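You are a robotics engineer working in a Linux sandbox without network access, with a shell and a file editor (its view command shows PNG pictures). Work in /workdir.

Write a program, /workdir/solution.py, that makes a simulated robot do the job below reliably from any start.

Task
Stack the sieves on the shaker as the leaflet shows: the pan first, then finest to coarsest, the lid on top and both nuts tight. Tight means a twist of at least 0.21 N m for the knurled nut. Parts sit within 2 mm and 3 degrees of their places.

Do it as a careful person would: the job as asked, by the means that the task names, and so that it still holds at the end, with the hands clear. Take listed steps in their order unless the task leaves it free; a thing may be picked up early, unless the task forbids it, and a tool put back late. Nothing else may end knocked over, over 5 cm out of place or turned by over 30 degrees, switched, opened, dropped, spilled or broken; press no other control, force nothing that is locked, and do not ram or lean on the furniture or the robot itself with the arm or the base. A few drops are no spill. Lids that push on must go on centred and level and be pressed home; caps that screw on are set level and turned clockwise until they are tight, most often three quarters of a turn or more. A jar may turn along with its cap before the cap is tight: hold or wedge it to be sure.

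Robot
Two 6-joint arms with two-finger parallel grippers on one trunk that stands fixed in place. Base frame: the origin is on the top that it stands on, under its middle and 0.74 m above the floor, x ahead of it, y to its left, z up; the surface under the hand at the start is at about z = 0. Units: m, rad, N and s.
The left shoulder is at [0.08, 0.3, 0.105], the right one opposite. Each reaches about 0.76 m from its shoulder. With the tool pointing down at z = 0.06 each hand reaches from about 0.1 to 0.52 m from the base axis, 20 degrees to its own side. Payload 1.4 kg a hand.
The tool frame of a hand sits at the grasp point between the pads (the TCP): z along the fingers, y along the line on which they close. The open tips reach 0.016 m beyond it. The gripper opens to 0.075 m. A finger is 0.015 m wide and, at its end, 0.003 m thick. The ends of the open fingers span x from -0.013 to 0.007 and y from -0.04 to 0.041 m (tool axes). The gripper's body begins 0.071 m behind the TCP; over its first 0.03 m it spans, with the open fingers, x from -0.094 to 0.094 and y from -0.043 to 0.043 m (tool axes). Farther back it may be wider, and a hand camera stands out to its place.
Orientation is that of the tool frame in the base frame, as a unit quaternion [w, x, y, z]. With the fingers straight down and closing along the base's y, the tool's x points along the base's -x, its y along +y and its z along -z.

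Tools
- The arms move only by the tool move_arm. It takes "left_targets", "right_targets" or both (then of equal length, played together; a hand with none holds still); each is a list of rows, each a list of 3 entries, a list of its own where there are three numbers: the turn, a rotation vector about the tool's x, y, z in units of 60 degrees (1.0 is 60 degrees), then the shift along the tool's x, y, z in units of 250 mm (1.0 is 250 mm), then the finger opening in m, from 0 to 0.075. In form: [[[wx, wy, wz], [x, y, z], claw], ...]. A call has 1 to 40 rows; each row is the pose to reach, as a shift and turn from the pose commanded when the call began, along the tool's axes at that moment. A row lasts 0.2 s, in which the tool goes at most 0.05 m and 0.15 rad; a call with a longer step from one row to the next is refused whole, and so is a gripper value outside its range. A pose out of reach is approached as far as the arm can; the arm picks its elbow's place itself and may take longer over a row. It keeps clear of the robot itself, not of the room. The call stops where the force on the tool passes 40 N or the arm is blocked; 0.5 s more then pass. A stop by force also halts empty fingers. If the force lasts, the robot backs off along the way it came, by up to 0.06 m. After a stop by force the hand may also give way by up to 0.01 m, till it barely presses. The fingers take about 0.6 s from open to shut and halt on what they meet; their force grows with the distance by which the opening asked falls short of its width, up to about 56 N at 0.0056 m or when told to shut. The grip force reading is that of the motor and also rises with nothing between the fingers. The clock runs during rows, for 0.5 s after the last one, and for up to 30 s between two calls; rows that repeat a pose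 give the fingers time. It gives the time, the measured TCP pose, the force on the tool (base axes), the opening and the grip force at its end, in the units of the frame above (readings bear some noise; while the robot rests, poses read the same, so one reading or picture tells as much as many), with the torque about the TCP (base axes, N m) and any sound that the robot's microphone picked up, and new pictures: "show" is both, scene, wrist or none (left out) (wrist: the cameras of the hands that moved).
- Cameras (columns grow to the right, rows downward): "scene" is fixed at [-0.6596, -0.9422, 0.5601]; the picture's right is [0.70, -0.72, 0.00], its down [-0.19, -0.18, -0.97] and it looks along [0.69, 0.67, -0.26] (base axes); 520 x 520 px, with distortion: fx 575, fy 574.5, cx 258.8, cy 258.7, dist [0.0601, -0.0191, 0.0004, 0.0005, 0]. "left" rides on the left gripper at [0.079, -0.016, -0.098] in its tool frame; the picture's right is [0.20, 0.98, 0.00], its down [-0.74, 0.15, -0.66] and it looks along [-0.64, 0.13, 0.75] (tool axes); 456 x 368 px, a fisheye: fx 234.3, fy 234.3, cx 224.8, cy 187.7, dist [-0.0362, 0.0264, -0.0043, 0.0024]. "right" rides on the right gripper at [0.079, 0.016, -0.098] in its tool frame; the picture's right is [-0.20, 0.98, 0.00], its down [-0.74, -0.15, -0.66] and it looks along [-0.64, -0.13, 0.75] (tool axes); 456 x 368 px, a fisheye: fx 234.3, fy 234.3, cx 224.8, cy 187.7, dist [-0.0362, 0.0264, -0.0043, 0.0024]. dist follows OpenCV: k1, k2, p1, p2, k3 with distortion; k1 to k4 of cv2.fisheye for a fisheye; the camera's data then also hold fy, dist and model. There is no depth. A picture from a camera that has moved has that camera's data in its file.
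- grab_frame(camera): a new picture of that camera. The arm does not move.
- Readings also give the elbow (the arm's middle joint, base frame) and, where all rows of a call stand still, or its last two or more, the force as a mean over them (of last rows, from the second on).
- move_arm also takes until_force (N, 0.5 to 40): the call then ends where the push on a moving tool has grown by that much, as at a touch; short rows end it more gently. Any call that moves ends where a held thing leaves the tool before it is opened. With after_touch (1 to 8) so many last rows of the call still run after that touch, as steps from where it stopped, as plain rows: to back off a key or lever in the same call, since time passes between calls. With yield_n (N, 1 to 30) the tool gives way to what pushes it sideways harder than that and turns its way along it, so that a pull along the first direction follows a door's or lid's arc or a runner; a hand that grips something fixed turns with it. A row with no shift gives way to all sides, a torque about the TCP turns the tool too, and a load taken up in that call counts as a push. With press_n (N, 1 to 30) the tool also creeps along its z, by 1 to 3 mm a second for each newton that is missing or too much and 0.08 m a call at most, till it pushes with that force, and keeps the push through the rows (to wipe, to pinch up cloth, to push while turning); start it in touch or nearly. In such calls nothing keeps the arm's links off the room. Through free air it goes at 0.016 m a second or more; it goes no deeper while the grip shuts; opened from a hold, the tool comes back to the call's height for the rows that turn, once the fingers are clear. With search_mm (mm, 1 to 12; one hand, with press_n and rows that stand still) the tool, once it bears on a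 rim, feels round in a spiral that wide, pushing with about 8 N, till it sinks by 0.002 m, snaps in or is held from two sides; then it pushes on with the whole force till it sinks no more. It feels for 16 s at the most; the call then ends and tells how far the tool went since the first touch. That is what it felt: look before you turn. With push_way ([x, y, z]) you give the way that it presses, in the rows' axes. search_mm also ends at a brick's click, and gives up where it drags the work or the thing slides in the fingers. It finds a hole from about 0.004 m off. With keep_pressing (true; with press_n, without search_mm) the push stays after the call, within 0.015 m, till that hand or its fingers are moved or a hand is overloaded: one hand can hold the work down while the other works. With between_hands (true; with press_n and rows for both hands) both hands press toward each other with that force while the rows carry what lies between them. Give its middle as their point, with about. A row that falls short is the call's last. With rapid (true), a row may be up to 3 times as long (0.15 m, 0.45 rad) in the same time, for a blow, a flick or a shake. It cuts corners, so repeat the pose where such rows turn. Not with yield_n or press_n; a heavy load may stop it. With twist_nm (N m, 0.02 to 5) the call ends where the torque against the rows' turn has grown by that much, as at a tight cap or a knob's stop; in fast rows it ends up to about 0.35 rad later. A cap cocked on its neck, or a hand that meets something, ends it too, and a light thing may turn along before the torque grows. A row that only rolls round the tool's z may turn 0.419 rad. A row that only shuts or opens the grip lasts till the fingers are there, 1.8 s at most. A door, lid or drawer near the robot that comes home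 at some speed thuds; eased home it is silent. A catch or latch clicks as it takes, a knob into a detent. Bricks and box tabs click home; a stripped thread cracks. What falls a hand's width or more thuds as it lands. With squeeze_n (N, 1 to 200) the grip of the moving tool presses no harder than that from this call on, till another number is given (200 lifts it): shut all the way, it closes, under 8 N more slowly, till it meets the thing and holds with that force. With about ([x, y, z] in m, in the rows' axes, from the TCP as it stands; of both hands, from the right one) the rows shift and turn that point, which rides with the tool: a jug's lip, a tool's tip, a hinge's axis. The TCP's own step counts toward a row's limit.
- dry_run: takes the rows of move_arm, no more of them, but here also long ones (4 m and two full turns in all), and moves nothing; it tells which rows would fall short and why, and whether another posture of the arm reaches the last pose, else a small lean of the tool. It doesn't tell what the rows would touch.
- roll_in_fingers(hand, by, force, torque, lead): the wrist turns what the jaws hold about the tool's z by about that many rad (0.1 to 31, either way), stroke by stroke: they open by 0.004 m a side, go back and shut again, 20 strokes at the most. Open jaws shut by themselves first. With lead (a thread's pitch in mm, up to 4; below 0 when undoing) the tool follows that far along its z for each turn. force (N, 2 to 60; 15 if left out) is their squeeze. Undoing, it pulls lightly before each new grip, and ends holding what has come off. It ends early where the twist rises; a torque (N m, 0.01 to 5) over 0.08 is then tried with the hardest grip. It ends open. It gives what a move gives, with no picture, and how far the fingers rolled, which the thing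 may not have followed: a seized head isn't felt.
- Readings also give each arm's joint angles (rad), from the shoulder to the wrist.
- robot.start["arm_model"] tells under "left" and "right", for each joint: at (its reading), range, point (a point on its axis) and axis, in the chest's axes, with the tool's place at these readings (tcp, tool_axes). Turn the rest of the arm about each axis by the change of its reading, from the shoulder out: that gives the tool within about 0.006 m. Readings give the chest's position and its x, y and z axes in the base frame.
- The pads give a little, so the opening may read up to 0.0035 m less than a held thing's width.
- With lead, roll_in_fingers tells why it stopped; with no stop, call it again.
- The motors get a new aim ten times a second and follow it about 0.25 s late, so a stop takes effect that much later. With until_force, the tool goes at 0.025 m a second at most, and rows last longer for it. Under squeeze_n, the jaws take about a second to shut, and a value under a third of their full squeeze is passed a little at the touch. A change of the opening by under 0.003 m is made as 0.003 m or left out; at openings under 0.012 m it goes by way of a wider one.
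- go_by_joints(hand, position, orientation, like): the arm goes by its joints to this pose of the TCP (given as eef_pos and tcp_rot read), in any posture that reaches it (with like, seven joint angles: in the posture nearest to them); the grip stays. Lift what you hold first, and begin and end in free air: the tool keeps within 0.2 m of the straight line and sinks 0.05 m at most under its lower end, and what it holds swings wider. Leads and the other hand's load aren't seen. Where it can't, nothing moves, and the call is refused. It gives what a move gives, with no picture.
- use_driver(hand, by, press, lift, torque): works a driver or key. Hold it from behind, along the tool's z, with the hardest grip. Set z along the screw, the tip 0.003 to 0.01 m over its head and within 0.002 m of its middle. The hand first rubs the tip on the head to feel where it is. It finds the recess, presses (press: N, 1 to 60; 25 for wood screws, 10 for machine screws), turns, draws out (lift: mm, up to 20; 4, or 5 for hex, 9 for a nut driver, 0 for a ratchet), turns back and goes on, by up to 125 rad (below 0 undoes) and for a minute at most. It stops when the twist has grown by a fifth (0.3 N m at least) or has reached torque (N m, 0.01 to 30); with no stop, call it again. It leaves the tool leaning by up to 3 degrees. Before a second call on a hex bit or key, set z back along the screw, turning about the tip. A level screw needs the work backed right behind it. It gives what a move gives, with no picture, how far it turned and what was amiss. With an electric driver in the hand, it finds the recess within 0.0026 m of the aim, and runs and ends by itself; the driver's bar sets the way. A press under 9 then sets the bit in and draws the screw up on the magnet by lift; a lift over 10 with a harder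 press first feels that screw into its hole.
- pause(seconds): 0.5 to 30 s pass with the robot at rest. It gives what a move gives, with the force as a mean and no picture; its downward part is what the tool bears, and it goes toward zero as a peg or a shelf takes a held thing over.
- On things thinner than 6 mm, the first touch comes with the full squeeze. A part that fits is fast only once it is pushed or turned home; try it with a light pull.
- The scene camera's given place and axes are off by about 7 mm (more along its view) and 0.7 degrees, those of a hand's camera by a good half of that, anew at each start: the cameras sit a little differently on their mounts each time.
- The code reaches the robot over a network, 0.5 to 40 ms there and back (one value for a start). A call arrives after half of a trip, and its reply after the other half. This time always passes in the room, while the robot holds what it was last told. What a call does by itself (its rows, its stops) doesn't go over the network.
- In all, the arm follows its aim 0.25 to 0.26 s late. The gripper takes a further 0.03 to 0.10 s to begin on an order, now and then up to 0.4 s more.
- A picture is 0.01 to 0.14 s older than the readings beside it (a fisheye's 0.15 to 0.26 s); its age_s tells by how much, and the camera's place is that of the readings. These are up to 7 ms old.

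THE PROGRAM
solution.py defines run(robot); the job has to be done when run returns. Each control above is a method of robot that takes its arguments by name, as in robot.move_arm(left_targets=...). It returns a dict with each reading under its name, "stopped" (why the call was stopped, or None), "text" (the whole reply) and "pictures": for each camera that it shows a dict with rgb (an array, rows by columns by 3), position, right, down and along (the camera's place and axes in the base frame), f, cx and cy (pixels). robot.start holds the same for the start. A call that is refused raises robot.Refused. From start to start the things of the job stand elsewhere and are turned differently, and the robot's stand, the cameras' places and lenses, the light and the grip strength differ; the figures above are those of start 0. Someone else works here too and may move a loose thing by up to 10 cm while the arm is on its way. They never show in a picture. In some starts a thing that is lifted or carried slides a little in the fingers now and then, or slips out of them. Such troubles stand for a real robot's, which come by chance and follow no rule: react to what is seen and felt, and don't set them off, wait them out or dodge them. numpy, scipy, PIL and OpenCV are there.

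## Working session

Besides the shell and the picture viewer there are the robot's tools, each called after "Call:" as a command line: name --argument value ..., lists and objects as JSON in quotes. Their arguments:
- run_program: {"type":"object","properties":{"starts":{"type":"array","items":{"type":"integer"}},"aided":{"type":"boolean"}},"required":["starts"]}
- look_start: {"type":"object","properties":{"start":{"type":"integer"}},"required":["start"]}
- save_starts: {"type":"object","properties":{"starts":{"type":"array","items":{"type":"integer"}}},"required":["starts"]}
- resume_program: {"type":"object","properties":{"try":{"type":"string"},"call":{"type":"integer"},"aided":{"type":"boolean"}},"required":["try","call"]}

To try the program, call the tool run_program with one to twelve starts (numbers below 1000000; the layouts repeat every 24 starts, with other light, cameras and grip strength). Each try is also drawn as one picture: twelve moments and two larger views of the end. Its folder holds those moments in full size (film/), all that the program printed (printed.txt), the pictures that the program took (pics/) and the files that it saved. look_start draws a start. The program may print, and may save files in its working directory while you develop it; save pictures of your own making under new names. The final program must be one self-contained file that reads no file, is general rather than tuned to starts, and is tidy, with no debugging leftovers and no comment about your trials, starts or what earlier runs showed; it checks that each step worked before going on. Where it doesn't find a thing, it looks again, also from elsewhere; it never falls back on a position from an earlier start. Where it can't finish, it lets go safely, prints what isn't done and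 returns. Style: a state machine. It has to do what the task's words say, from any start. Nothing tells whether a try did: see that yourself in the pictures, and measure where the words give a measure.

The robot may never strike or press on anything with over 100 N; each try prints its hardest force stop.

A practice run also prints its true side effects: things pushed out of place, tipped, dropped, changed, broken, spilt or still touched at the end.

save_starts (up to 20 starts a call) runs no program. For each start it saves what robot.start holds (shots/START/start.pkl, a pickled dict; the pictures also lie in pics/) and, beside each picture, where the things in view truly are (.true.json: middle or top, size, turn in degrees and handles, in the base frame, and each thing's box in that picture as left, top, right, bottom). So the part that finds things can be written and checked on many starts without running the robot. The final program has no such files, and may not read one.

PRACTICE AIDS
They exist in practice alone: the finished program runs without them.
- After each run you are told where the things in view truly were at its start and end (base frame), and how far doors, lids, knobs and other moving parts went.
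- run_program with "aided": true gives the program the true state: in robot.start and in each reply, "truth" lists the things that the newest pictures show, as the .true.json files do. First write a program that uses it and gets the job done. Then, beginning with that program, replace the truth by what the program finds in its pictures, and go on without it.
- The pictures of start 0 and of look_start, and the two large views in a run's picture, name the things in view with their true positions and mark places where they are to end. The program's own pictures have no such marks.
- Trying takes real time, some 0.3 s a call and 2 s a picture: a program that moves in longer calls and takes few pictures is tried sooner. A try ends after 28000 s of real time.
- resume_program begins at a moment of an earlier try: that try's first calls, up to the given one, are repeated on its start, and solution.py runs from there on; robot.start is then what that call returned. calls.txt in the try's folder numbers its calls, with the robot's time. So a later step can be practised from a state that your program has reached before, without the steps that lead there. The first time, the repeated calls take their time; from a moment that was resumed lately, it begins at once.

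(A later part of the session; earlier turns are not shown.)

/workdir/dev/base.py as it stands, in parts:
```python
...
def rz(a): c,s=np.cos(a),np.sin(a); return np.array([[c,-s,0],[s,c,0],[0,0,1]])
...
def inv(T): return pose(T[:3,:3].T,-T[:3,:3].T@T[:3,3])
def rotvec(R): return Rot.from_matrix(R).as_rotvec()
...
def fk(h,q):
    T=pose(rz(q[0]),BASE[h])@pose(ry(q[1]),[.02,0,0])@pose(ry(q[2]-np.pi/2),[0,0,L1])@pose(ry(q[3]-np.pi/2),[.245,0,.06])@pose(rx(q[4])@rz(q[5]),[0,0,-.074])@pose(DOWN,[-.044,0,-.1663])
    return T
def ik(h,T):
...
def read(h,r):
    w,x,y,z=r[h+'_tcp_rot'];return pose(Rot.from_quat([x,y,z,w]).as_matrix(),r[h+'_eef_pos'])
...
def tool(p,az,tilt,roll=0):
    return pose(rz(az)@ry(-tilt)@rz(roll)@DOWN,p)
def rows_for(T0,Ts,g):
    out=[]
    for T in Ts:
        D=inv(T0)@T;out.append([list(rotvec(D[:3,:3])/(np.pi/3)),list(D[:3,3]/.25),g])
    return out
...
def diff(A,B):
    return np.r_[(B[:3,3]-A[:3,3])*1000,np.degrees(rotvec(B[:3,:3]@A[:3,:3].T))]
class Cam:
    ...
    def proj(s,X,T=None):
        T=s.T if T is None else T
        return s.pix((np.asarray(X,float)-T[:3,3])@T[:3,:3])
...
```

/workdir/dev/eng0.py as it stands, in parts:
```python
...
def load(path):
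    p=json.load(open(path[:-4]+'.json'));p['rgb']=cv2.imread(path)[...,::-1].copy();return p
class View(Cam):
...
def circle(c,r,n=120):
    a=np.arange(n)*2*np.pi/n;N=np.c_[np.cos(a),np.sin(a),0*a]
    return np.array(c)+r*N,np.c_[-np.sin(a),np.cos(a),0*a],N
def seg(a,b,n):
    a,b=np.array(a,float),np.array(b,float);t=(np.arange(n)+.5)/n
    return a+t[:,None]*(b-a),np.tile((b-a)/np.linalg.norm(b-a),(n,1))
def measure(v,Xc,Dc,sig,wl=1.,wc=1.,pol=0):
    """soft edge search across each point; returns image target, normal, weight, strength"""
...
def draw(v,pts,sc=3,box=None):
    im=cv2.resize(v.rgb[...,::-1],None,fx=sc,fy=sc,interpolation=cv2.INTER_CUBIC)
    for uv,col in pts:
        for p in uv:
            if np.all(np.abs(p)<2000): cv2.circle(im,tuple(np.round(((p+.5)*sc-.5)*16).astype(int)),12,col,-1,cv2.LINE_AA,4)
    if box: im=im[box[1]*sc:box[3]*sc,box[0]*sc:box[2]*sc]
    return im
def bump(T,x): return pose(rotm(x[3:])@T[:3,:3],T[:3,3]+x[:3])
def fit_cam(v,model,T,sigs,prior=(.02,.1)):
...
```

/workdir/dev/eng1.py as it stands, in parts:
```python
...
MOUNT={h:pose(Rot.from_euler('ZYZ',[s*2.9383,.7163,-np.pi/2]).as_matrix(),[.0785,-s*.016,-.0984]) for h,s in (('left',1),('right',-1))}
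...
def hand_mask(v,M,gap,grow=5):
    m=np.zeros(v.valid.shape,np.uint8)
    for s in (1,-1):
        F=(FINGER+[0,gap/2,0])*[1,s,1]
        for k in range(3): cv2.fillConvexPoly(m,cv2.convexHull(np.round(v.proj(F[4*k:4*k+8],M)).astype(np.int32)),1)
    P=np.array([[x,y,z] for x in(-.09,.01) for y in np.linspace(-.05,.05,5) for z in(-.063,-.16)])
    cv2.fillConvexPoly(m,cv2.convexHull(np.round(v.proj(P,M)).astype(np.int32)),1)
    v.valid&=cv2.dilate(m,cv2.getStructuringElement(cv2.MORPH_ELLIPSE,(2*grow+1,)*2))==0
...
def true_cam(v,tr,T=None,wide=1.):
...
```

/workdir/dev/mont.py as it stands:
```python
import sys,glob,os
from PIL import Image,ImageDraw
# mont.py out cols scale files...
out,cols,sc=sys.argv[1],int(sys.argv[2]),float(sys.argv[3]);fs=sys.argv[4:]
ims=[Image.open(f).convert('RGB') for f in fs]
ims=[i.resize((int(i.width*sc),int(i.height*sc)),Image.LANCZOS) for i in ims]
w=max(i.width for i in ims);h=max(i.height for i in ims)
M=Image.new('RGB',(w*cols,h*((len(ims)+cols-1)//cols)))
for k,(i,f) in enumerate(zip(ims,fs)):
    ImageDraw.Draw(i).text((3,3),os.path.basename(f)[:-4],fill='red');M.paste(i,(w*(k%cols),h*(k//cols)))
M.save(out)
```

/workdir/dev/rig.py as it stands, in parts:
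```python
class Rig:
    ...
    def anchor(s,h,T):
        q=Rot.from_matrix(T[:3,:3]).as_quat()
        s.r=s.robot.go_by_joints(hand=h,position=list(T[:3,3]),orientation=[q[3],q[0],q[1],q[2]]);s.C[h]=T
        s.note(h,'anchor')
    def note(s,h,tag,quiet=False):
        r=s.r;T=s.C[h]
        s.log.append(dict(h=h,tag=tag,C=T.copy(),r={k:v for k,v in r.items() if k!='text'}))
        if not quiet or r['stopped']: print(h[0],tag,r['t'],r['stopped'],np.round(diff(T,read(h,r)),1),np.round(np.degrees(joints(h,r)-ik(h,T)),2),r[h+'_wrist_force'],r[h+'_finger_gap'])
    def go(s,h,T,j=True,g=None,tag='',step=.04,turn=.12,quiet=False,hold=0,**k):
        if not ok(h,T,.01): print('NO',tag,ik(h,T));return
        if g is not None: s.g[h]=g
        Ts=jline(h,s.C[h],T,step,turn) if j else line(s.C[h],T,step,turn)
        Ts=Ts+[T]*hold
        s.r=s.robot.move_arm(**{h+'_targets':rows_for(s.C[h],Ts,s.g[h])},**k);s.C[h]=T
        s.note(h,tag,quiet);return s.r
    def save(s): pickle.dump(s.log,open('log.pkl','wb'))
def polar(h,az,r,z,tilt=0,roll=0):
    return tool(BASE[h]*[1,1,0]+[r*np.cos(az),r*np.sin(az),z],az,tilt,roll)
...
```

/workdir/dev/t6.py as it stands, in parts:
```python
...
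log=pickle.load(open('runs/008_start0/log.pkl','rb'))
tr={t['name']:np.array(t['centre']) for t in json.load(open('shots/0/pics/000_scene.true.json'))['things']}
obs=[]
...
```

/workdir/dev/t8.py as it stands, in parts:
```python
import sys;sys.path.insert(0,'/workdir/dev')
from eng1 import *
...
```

View /workdir/view/a.png

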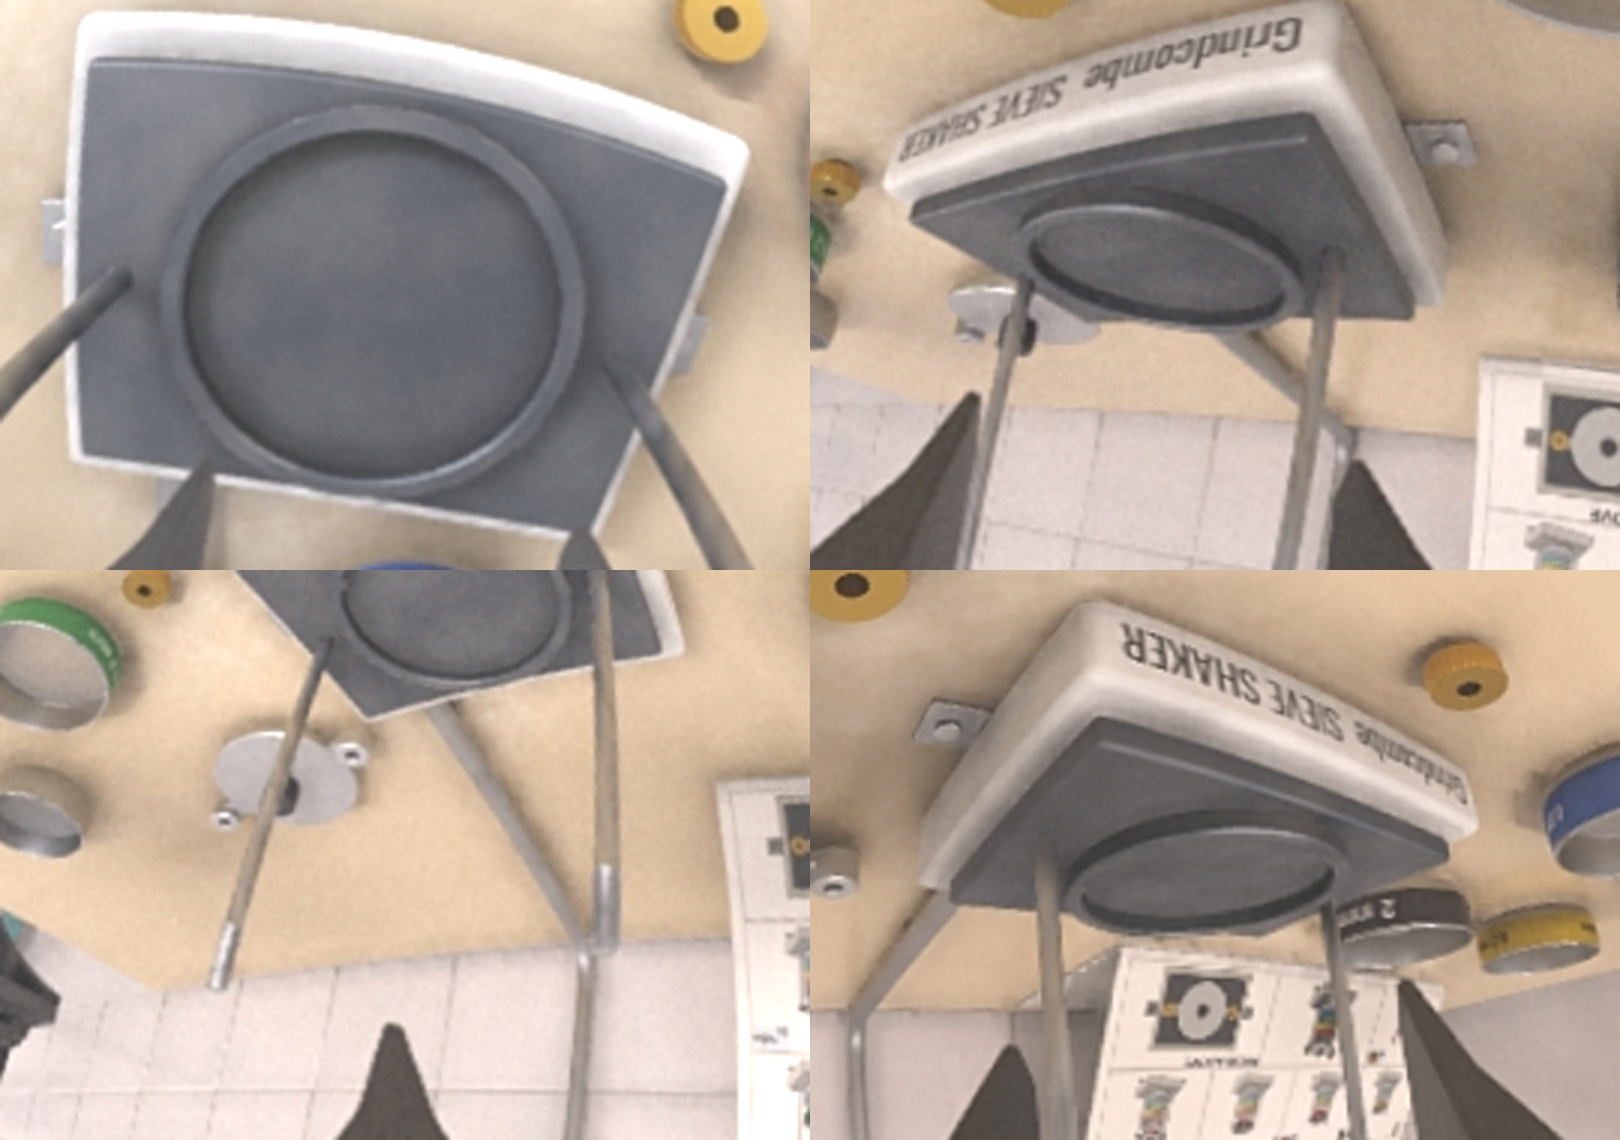

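```bash
cd /workdir; cat > dev/t9.py <<'E'
import sys;sys.path.insert(0,'/workdir/dev')
from eng1 import *
log=pickle.load(open('runs/008_start0/log.pkl','rb'))
tr={t['name']:np.array(t['centre']) for t in json.load(open('shots/0/pics/000_scene.true.json'))['things']}
S=[e for e in log if e['tag']=='shaker'];V=[]
for e in S:
    h=e['h'];v=View(e['r']['pictures'][h]);hand_mask(v,MOUNT[h],e['r'][h+'_finger_gap'])
    T,n=true_cam(v,tr);V.append((v,T,h,read(h,e['r'])));print(h,round(n,2),None if T is None else np.round(diff(v.T,T),1))
pickle.dump(V,open('dev/sh.pkl','wb'))
E
python3 dev/t9.py
cat > dev/t10.py <<'E'
import sys;sys.path.insert(0,'/workdir/dev')
from eng1 import *
V=pickle.load(open('dev/sh.pkl','rb'))
tr={t['name']:np.array(t['centre']) for t in json.load(open('shots/0/pics/000_scene.true.json'))['things']}
def calib(h,A):
    d={'left':[0,-.48,.75,-3,-.68,2.45],'right':[.6,-.3,.5,-2,.4,1.2]}[h]
    T=fk(h,ik(h,A)+np.radians(d));T[:3,3]+={'left':[-.011,.0038,0],'right':[-.005,0,0]}[h];return T@MOUNT[h]
T={i:(t if t is not None else calib(h,A)) for i,(v,t,h,A) in enumerate(V)}
px=lambda p,o,c:(np.array(p)-o)/3+c-1/3
P7=lambda *p:(7,px(p,(810,0),(110,10)));P16=lambda *p:(16,px(p,(810,570),(90,10)));P5=lambda *p:(5,px(p,(0,570),(100,0)))
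pts=[(P7(1305,140),lambda p:[-p[3],p[4],p[5]]),(P7(1312,115),lambda p:[-p[3],p[4],p[6]]),(P7(912,222),lambda p:[-p[3],-p[4],p[5]]),(P7(1333,255),lambda p:[0,p[7],p[5]]),(P7(1025,283),lambda p:[0,-p[7],p[5]]),(P7(1411,317),lambda p:[p[3],p[4],p[5]]),
(P16(1103,745),lambda p:[-p[3],-p[4],p[5]]),(P16(1100,718),lambda p:[-p[3],-p[4],p[6]]),(P16(1048,850),lambda p:[0,-p[7],p[5]]),(P16(952,902),lambda p:[p[3],-p[4],p[5]]),(P16(1447,860),lambda p:[-p[3],p[4],p[5]]),
(P5(607,945),lambda p:[0,p[7],p[8]]),(P5(217,988),lambda p:[0,-p[7],p[8]]),(P5(605,866),lambda p:[0,p[7],p[9]]),(P5(232,922),lambda p:[0,-p[7],p[9]]),(P5(327,643),lambda p:[0,-p[7],p[5]]),(P5(367,717),lambda p:[p[3],-p[4],p[5]]),(P5(665,655),lambda p:[p[3],p[4],p[5]])]
def res(x):
    p=x[:10];r=[x[10:]*np.tile(np.repeat([1/.004,1/.01],3),3)];ix={5:0,7:1,16:2}
    for (i,u),f in pts: r.append(V[i][0].proj(rz(p[2])@f(p)+[p[0],p[1],0],bump(T[i],x[10+6*ix[i]:][:6]))-u)
    return np.concatenate(r)
r=least_squares(res,np.r_[.37,.01,0,.06,.085,.045,.035,.07,.25,.23,np.zeros(18)]);print(r.x[:10],np.round(r.fun[18:],1))
pickle.dump((T,r.x),open('dev/sh2.pkl','wb'))
E
python3 dev/t10.py
```

```text
left 3.66 [-12.4  -8.3  -4.9  -2.3  -2.5   2.8]
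left 3.63 [-13.   -8.   -3.9  -2.   -2.5   2.6]
left 2.59 [-17.4 -17.1   1.8  -1.9  -1.6   3.4]
left 2.6 [-13.6 -11.3  -0.9  -2.6  -2.1   2.8]
left 0 None
left 0 None
left 0 None
left 0 None
left 3.66 [-12.3  -8.9  -5.2  -2.4  -2.7   2.6]
right 0 None
right 2.69 [ 0.7  6.8 -4.4  0.6  0.1  2.6]
right 0 None
right 0 None
right 0 None
right 0 None
right 2.59 [-0.7  7.   2.7 -1.5 -2.2  2.7]
right 2.56 [ 18.2 -12.2  -4.1   0.2  -0.8   4.8]
right 0 None
[0.3729 0.0083 0.0147 0.0587 0.0867 0.0388 0.0285 0.0728 0.2436 0.2162] [ 0.3  1.1 -0.7  0.2 -0.3  1.7  0.1 -2.1  0.4 -2.1  0.5  1.2  0.3  0.3  0.4 -0.3 -0.3 -1.7 -0.4  1.6 -0.3  0.2 -0.8  0.4 -0.4 -0.7  0.8 -0.3  0.5  0.5  0.4  0.4 -0.4  0.9  0.  -1. ]
```

```bash
cd /workdir; cat > dev/ba.py <<'E'
from eng1 import *
def e_circle(eye,c,r,side=0,wl=1,wc=1,pol=0,n=90):
    X,D,N=circle(c,r,n);e=eye-X;f=(N*e).sum(1)/np.linalg.norm(e,axis=1)
    return X,D,np.full(n,float(wl)),np.full(n,float(wc)),np.full(n,pol),(f*side>.08) if side else np.ones(n,bool)
def e_seg(a,b,n,wl=1,wc=1,pol=0,vis=True):
    X,D=seg(a,b,n);return X,D,np.full(n,float(wl)),np.full(n,float(wc)),np.full(n,pol),np.full(n,vis)
def e_sides(eye,c,r,z0,z1,n,**k):
    d=eye[:2]-c;L=np.linalg.norm(d);a=np.arctan2(d[1],d[0]);b=np.arccos(min(r/L,1));out=[]
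    for s in (1,-1):
        p=c+r*np.array([np.cos(a+s*b),np.sin(a+s*b)]);z=(z0,z1)[::s];out.append(e_seg([*p,z[0]],[*p,z[1]],n,vis=L>r*1.1,**k))
    return out
def cat(parts): return [np.concatenate([p[k] for p in parts]) for k in range(6)]
def hidden(X,eye,cyls):
    out=np.zeros(len(X),bool);d=eye-X
    for cx,cy,r,z0,z1 in cyls:
        t=np.sort(np.stack([(z0-X[:,2])/d[:,2],(z1-X[:,2])/d[:,2]]),0);lo=np.maximum(t[0],0);hi=np.minimum(t[1],1)
        p=X[:,:2]-[cx,cy];s=np.clip(-(p*d[:,:2]).sum(1)/(d[:,:2]**2).sum(1),lo,hi)
        out|=(hi>lo)&(np.linalg.norm(p+s[:,None]*d[:,:2],axis=1)<r)
    return out
def placed(fn,P,eye,x,y,yaw=0):
    R=rz(yaw);E=fn(P,R.T@(eye-[x,y,0]));E[0]=E[0]@R.T+[x,y,0];E[1]=E[1]@R.T;return E
def m_shaker(P,eye):
    a,b=P['a'],P['b'];C=np.array([[a,-b],[a,b],[-a,b],[-a,-b]]);E=[]
    for k in range(4):
        p,q=C[k],C[(k+1)%4];n=np.array([(q-p)[1],-(q-p)[0]]);z=P['pz0'] if n@(eye[:2]-p)>0 else P['pz1'];E.append(e_seg([*p,z],[*q,z],40,pol=-1,wc=.3))
    E+=[e_circle(eye,[0,0,P['rz']],P['ri'],pol=-1,wc=0,wl=2),e_circle(eye,[0,0,P['rz']],P['ro'],1,pol=1,wc=0,wl=2),e_circle(eye,[0,0,P['pz1']],P['ri'],-1,pol=1,wc=0,wl=2)]
    for s in (1,-1):
        c=np.array([0,s*P['rod']]);E+=e_sides(eye,c,P['rr'],.06,P['top']-.003,40);E.append(e_circle(eye,[*c,P['top']],P['rr'],-1,n=12))
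    E=cat(E);E[5]&=~hidden(E[0],eye,[(0,s*P['rod'],P['rr']*.8,.04,P['top']-.001) for s in(1,-1)]);return E
def m_sieve(P,eye,band=True):
    E=[e_circle(eye,[0,0,.034],P['so'],wl=.3,wc=1.5),e_circle(eye,[0,0,.034],P['si'],wc=0,pol=-1)]
    if band: E+=[e_circle(eye,[0,0,P['sb']],P['so'],1)]+e_sides(eye,np.zeros(2),P['so'],.008,.032,6)
    return cat(E)
def m_lid(P,eye):
    E=[e_circle(eye,[0,0,P['lz']],P['lr'],wl=.5,wc=1.5),e_circle(eye,[0,0,.038],P['kr'],-1,pol=-1,n=30),e_circle(eye,[0,0,P['lz']],P['kr'],1,pol=-1,n=30)]+e_sides(eye,np.zeros(2),P['kr'],P['lz']+.002,.036,8,pol=-1)
    for s in (1,-1): E+=[e_circle(eye,[s*P['ear'],0,P['bz']],P['br'],n=30,wl=.5,wc=1.5),e_circle(eye,[s*P['ear'],0,P['bz']],P['hr'],n=16,pol=-1)]
    E=cat(E);E[5]&=~hidden(E[0],eye,[(0,0,P['kr']*.9,P['lz']+.001,.037)]);return E
def m_nut(P,eye):
    return cat([e_circle(eye,[0,0,.015],P['nr'],-1,n=30),e_circle(eye,[0,0,P['n0']],P['nr'],1,n=30),e_circle(eye,[0,0,.015],P['nh'],pol=-1,n=16)])
def ba(views,Ts,scene,P,free,sigs,cp=(.006,.02)):
    T0=[T.copy() for T in Ts];P0=dict(P)
    for sig in sigs:
        n=len(free);N=n+6*len(views);H=np.zeros((N,N));g=np.zeros(N);tot=0
        for i,v in enumerate(views):
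            T=Ts[i];eye=T[:3,3];X,D,wl,wc,pol,vis=scene(P,eye,i);R=T[:3,:3]
            tg,nr,w,seen=measure(v,(X-eye)@R,D@R,sig,wl,wc,pol);w=w*vis;tot+=w.sum()
            f=lambda X,T:((v.proj(X,T)-tg)*nr).sum(1);r=f(X,T)
            J=[(f(scene(dict(P,**{k:P[k]+1e-5}),eye,i)[0],T)-r)/1e-5 for k in free]+[(f(X,bump(T,e*1e-5))-r)/1e-5 for e in np.eye(6)]
            J=np.array(J).T;W=w/sig**2/4;ix=np.r_[:n,n+6*i:n+6*i+6];H[np.ix_(ix,ix)]+=J.T@(J*W[:,None]);g[ix]+=J.T@(W*r)
            pr=1/np.repeat(cp,3)**2;j=ix[n:];H[j,j]+=pr;g[j]+=pr*np.r_[T[:3,3]-T0[i][:3,3],rotvec(T[:3,:3]@T0[i][:3,:3].T)]
        for j,k in enumerate(free): s=.1 if 'yaw' in k else .005;H[j,j]+=1/s**2;g[j]+=(P[k]-P0[k])/s**2
        x=-np.linalg.solve(H,g)
        for j,k in enumerate(free): P[k]+=x[j]
        for i in range(len(views)): Ts[i]=bump(Ts[i],x[n+6*i:][:6])
    sd=np.sqrt(np.diag(np.linalg.inv(H)));print(int(tot),{k:(round(P[k]*1000,2),round(sd[j]*1000,2)) for j,k in enumerate(free)}.__repr__().replace('np.float64','').replace('((','(').replace('), (',' +-').replace('))',')'))
E
cat > dev/t11.py <<'E'
import sys;sys.path.insert(0,'/workdir/dev')
from ba import *
V=pickle.load(open('dev/sh.pkl','rb'));T,x=pickle.load(open('dev/sh2.pkl','rb'))
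tt=json.load(open('shots/0/pics/000_scene.true.json'))['things'];tr={t['name']:np.array(t['centre']) for t in tt}
P=dict(x=.3729,y=.0083,yaw=.0147,a=.0587,b=.0867,pz0=.029,pz1=.039,rz=.045,ri=.0505,ro=.057,rod=.072,rr=.004,top=.2436,so=.052,si=.05,sb=.006,lz=.014,lr=.054,kr=.012,ear=.072,bz=.02,br=.01,hr=.0045,nr=.014,n0=0.,nh=.004,lx=.486,ly=-.186,lyaw=np.radians(100))
def scene(P,eye,i=0):
    E=[placed(m_shaker,P,eye,P['x'],P['y'],P['yaw'])]
    for t in tt:
        n=t['name'];c=t['centre']
        if np.linalg.norm(np.array(c)-V[i][0].T[:3,3])>.42: continue
        if 'sieve' in n: E.append(placed(lambda P,e:m_sieve(P,e,'pan' not in n),P,eye,*c[:2]))
        if 'nut' in n: E.append(placed(m_nut,P,eye,*c[:2]))
        if 'lid' in n: E.append(placed(m_lid,P,eye,P['lx'],P['ly'],P['lyaw']))
    return cat(E)
views=[v[0] for v in V];Ts=[]
def calib(h,A):
    d={'left':[0,-.48,.75,-3,-.68,2.45],'right':[.6,-.3,.5,-2,.4,1.2]}[h]
    T=fk(h,ik(h,A)+np.radians(d));T[:3,3]+={'left':[-.011,.0038,0],'right':[-.005,0,0]}[h];return T@MOUNT[h]
rng=np.random.default_rng(0)
for i,(v,t,h,A) in enumerate(V):
    def mod(eye):
        E=scene(P,eye,i);return [a[E[5]] for a in E[:5]]
    c=calib(h,A);best=max((fit_cam(v,mod,bump(c,np.r_[rng.normal(0,.002,3),rng.normal(0,.008,3)]),[4,3,3,2,2,1.5,1],(.005,.02)) for k in range(10)),key=lambda o:o[1]);Ts.append(best[0]);print(h[0],np.round(diff(c,best[0]),1),round(best[1]/best[2],2))
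free=[k for k in P if k not in('so',)]
ba(views,Ts,scene,P,free,[1.5,1.5,1.2,1,1,1,.8,.8,.7,.7])
pickle.dump((P,Ts),open('dev/sh3.pkl','wb'))
ims=[]
for i in (1,7,5,16):
    E=scene(P,Ts[i][:3,3],i);ims.append(draw(views[i],[(views[i].proj(E[0][E[5]],Ts[i]),(0,255,0))],3,(90,0,380,180)))
cv2.imwrite('view/a.png',np.vstack([np.hstack(ims[:2]),np.hstack(ims[2:])]))
E
python3 dev/t11.py | tail -1
```

```text
10799 {'x': (367.71 +-0.14), 'y': (9.89 +-0.09), 'yaw': (-0.63 +-1.13), 'a': (59.76 +-0.17), 'b': (83.35 +-0.12), 'pz0': (33.88 +-0.27), 'pz1': (46.51 +-0.18), 'rz': (53.94 +-0.15), 'ri': (49.79 +-0.07), 'ro': (55.83 +-0.12), 'rod': (70.25 +-0.09), 'rr': (3.64 +-0.05), 'top': (246.84 +-0.54), 'si': (49.73 +-0.06), 'sb': (10.03 +-0.15), 'lz': (14.01 +-0.34), 'lr': (54.07 +-0.17), 'kr': (11.65 +-0.18), 'ear': (69.63 +-0.23), 'bz': (22.04 +-0.33), 'br': (11.71 +-0.18), 'hr': (3.64 +-0.23), 'nr': (13.26 +-0.12), 'n0': (5.16 +-0.34), 'nh': (3.63 +-0.11), 'lx': (484.64 +-0.53), 'ly': (-185.9 +-0.19), 'lyaw': (1748.99 +-3.42)}
```

View /workdir/view/a.png

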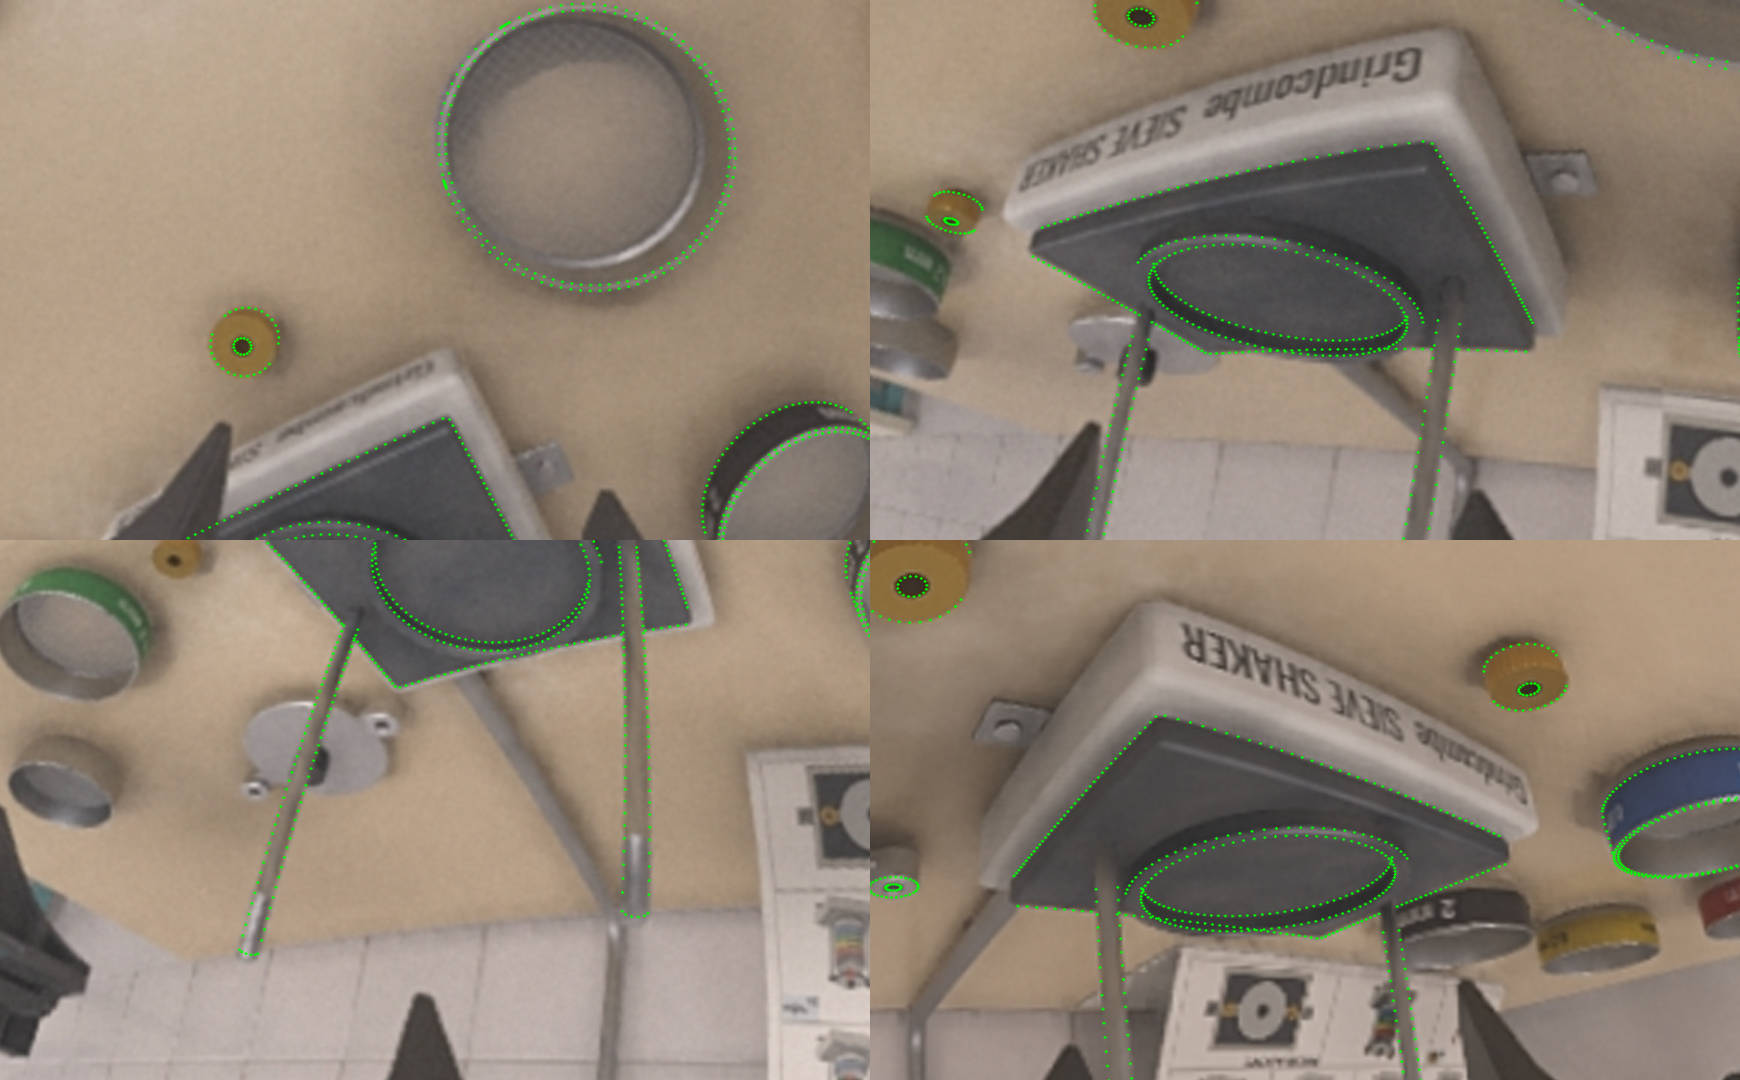

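```bash
cd /workdir
cat dev/base.py dev/rig.py > solution.py; cat >> solution.py <<'E'
def cmd(h,T):
    d={'left':[0,-.48,.75,-3,-.68,2.45],'right':[.6,-.3,.5,-2,.4,1.2]}[h]
    T=T.copy();T[:3,3]-={'left':[-.011,.0038,0],'right':[-.005,0,0]}[h];return fk(h,ik(h,T)-np.radians(d))
DB=np.radians([.45,.8,1.1,.9,.6,.55])
def run(robot):
    g=Rig(robot);h='left';rng=np.random.default_rng(0)
    def play(qs,tag='',**k):
        Ts=[fk(h,q) for q in qs];g.r=robot.move_arm(left_targets=rows_for(g.C[h],Ts,g.g[h]),**k);g.C[h]=Ts[-1];g.note(h,tag,True)
    def settle(T,n=3):
        qd=ik(h,T)
        for i in range(n):
            e=qd-ik(h,read(h,g.r));c=ik(h,g.C[h]);m=np.abs(e)>np.radians(.12)
            c=np.where(m,qd+np.sign(e)*np.maximum(DB*.8,(c-qd+e)*np.sign(e)-.3*np.abs(e)),c);play([c]*2,'settle')
            print('  s',np.round(diff(T,read(h,g.r))[:3],1),np.round(np.degrees(ik(h,read(h,g.r))-qd),2))
    g.anchor(h,polar(h,0,.25,.16));g.anchor('right',polar('right',0,.25,.16))
    c=np.array([.236,.183,0]);ps=-.6;P=c+.051*np.array([np.sin(ps),-np.cos(ps),0])
    G=lambda z:cmd(h,tool(P+[0,0,z],ps,.55))
    g.go(h,G(.08),g=.03,hold=3,show='wrist',quiet=True);g.go(h,G(.033),hold=2,quiet=True);settle(G(.033))
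    g.go(h,g.C[h],hold=2,show='wrist',quiet=True);g.go(h,g.C[h],g=0.,hold=2,show='wrist');g.go(h,G(.12),hold=3,show='wrist');print(g.r['left_grasp_force'],[t for t in g.r['truth'] if 'blue' in t['name']])
    g.go(h,cmd(h,tool([.22,.05,.14],-1.1,.55)),hold=3,quiet=True)
    g.go('right',polar('right',1.0,.27,.14,1.05),hold=3,show='wrist',quiet=True)
    g.go('right',polar('right',1.0,.27,.17,.9),hold=3,show='wrist',quiet=True)
    g.go('right',polar('right',0,.25,.16),quiet=True)
    T0=tool([.3,.2,.16],-.9,.55)
    for mode in 'ABC':
        E=[]
        for k in range(8):
            T=T0.copy();T[:3,3]+=rng.uniform(-.02,.02,3);g.go(h,T,quiet=True,hold=1,tag='far');qd=ik(h,T)
            if mode=='A':
                n=14;play([qd+DB*(-1)**i*(1.7-1.3*i/n) for i in range(n)]+[qd]*2,'dither')
            if mode=='B':
                n=16;play([qd+DB*(-1)**i*(1.5-1.1*i/n) for i in range(n) for _ in (0,1)]+[qd]*2,'dither')
            if mode=='C':
                n=36;play([qd+DB*(-1)**i*(2.2-1.8*i/n) for i in range(n)]+[qd]*2,'dither')
            E.append(np.r_[diff(T,read(h,g.r))[:3],np.degrees(ik(h,read(h,g.r))-qd)])
        print(mode,np.round(np.mean(E,0),2),np.round(np.std(E,0),2))
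    for k in range(2):
        T=T0.copy();T[:3,3]+=rng.uniform(-.02,.02,3);g.go(h,T,quiet=True,hold=1,tag='far');settle(T,5)
    g.go(h,T,show='wrist',hold=2);print([t for t in g.r['truth'] if 'blue' in t['name']])
    g.save()
E
```

```text
(no output)
```

Call:
run_program --starts '[0]' --aided true

```text
start 0: the program crashed; ended at 25 s after 16 calls; force stops 0; side effects: nest blue is still touched; picture: runs/009_start0/film.png
truly, at the start (base frame, m): sieve pan middle [0.405, -0.407, 0.017], turned 177.0 degrees; blue sieve middle [0.236, 0.183, 0.017], turned -61.0 degrees; green sieve middle [0.299, -0.246, 0.017], turned -84.0 degrees; yellow sieve middle [0.392, 0.381, 0.017], turned -91.0 degrees; red sieve middle [0.248, 0.393, 0.017], turned -2.0 degrees; black sieve middle [0.432, 0.231, 0.017], turned -131.0 degrees; clamp lid middle [0.486, -0.186, 0.019], turned 100.0 degrees; knurled nut middle [0.3, -0.147, 0.008], turned -75.0 degrees; knurled nut middle [0.25, 0.032, 0.008], turned -48.0 degrees; leaflet middle [0.67, 0.312, 0.133], turned -90.0 degrees
truly, at the end (base frame, m): sieve pan middle [0.405, -0.407, 0.017], turned 177.0 degrees; blue sieve middle [0.345, 0.218, 0.127], turned -83.0 degrees; green sieve middle [0.299, -0.246, 0.017], turned -84.0 degrees; yellow sieve middle [0.392, 0.381, 0.017], turned -91.0 degrees; red sieve middle [0.248, 0.393, 0.017], turned -2.0 degrees; black sieve middle [0.432, 0.231, 0.017], turned -131.0 degrees; clamp lid middle [0.486, -0.186, 0.019], turned 100.0 degrees; knurled nut middle [0.3, -0.147, 0.008], turned -75.0 degrees; knurled nut middle [0.25, 0.032, 0.008], turned -48.0 degrees; leaflet middle [0.67, 0.312, 0.133], turned -90.0 degrees
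l anchor 1.0 None [ 8.2 -4.3  4.9 -0.6 -2.1  0.2] [-0.52  0.2  -1.59 -0.59 -0.62  0.57] [-0.5, -0.8, 1.3] 0.0749
r anchor 1.9 None [ 6.8  3.1  5.1  0.5 -1.5 -0.3] [ 0.29  0.32 -1.71 -0.13  0.39 -0.57] [0.2, 1.0, 1.4] 0.0749
  s [-2.2  0.9 -2.9] [-0.03  0.48  0.19  0.13 -0.29  0.11]
  s [-1.7 -0.3 -1.7] [-0.58  0.43  0.04  0.08  0.43  0.65]
  s [ 0.4 -1.2  1.1] [-0.12 -0.2  -0.03 -0.17  0.07  0.28]
l  11.2 None [-5.9  3.1 -7.7  1.2  1.3 -0.2] [-0.6   0.64  0.86  0.28  0.03  0.45] [0.1, 0.3, 0.1] 0.0023
l  13.0 None [ -4.2   2.1 -12.    1.1   1.5  -0.4] [-0.12  0.49  1.89 -0.75 -0.45 -0.05] [-0.9, 1.9, -2.8] 0.0023
55.9 [{'name': 'blue sieve', 'centre': [0.236, 0.182, 0.091], 'size': [0.104, 0.104, 0.034], 'yaw': -69.0, 'tilt': 3, 'foot_top_z': [0.072, 0.111]}]
Traceback (most recent call last):
  File "solution.py", line 127, in run
    n=14;play([qd+DB*(-1)**i*(1.7-1.3*i/n) for i in range(n)]+[qd]*2,'dither')
         ~~~~^^^^^^^^^^^^^^^^^^^^^^^^^^^^^^^^^^^^^^^^^^^^^^^^^^^^^^^^^^^^^^^^^
  File "solution.py", line 105, in play
    Ts=[fk(h,q) for q in qs];g.r=robot.move_arm(left_targets=rows_for(g.C[h],Ts,g.g[h]),**k);g.C[h]=Ts[-1];g.note(h,tag,True)
                                 ~~~~~~~~~~~~~~^^^^^^^^^^^^^^^^^^^^^^^^^^^^^^^^^^^^^^^^^^^^^
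Refused: row 2 steps farther than a row can; nothing moved
```

```bash
cd /workdir; R=$(ls -d runs/*|tail -1); head -12 $R/printed.txt; python3 dev/mont.py view/a.png 3 1.25 $(ls $R/pics/*.png | tail -n +4 | head -6)
```

```text
l anchor 1.0 None [ 8.2 -4.3  4.9 -0.6 -2.1  0.2] [-0.52  0.2  -1.59 -0.59 -0.62  0.57] [-0.5, -0.8, 1.3] 0.0749
r anchor 1.9 None [ 6.8  3.1  5.1  0.5 -1.5 -0.3] [ 0.29  0.32 -1.71 -0.13  0.39 -0.57] [0.2, 1.0, 1.4] 0.0749
  s [-2.2  0.9 -2.9] [-0.03  0.48  0.19  0.13 -0.29  0.11]
  s [-1.7 -0.3 -1.7] [-0.58  0.43  0.04  0.08  0.43  0.65]
  s [ 0.4 -1.2  1.1] [-0.12 -0.2  -0.03 -0.17  0.07  0.28]
l  11.2 None [-5.9  3.1 -7.7  1.2  1.3 -0.2] [-0.6   0.64  0.86  0.28  0.03  0.45] [0.1, 0.3, 0.1] 0.0023
l  13.0 None [ -4.2   2.1 -12.    1.1   1.5  -0.4] [-0.12  0.49  1.89 -0.75 -0.45 -0.05] [-0.9, 1.9, -2.8] 0.0023
55.9 [{'name': 'blue sieve', 'centre': [0.236, 0.182, 0.091], 'size': [0.104, 0.104, 0.034], 'yaw': -69.0, 'tilt': 3, 'foot_top_z': [0.072, 0.111]}]
Traceback (most recent call last):
```

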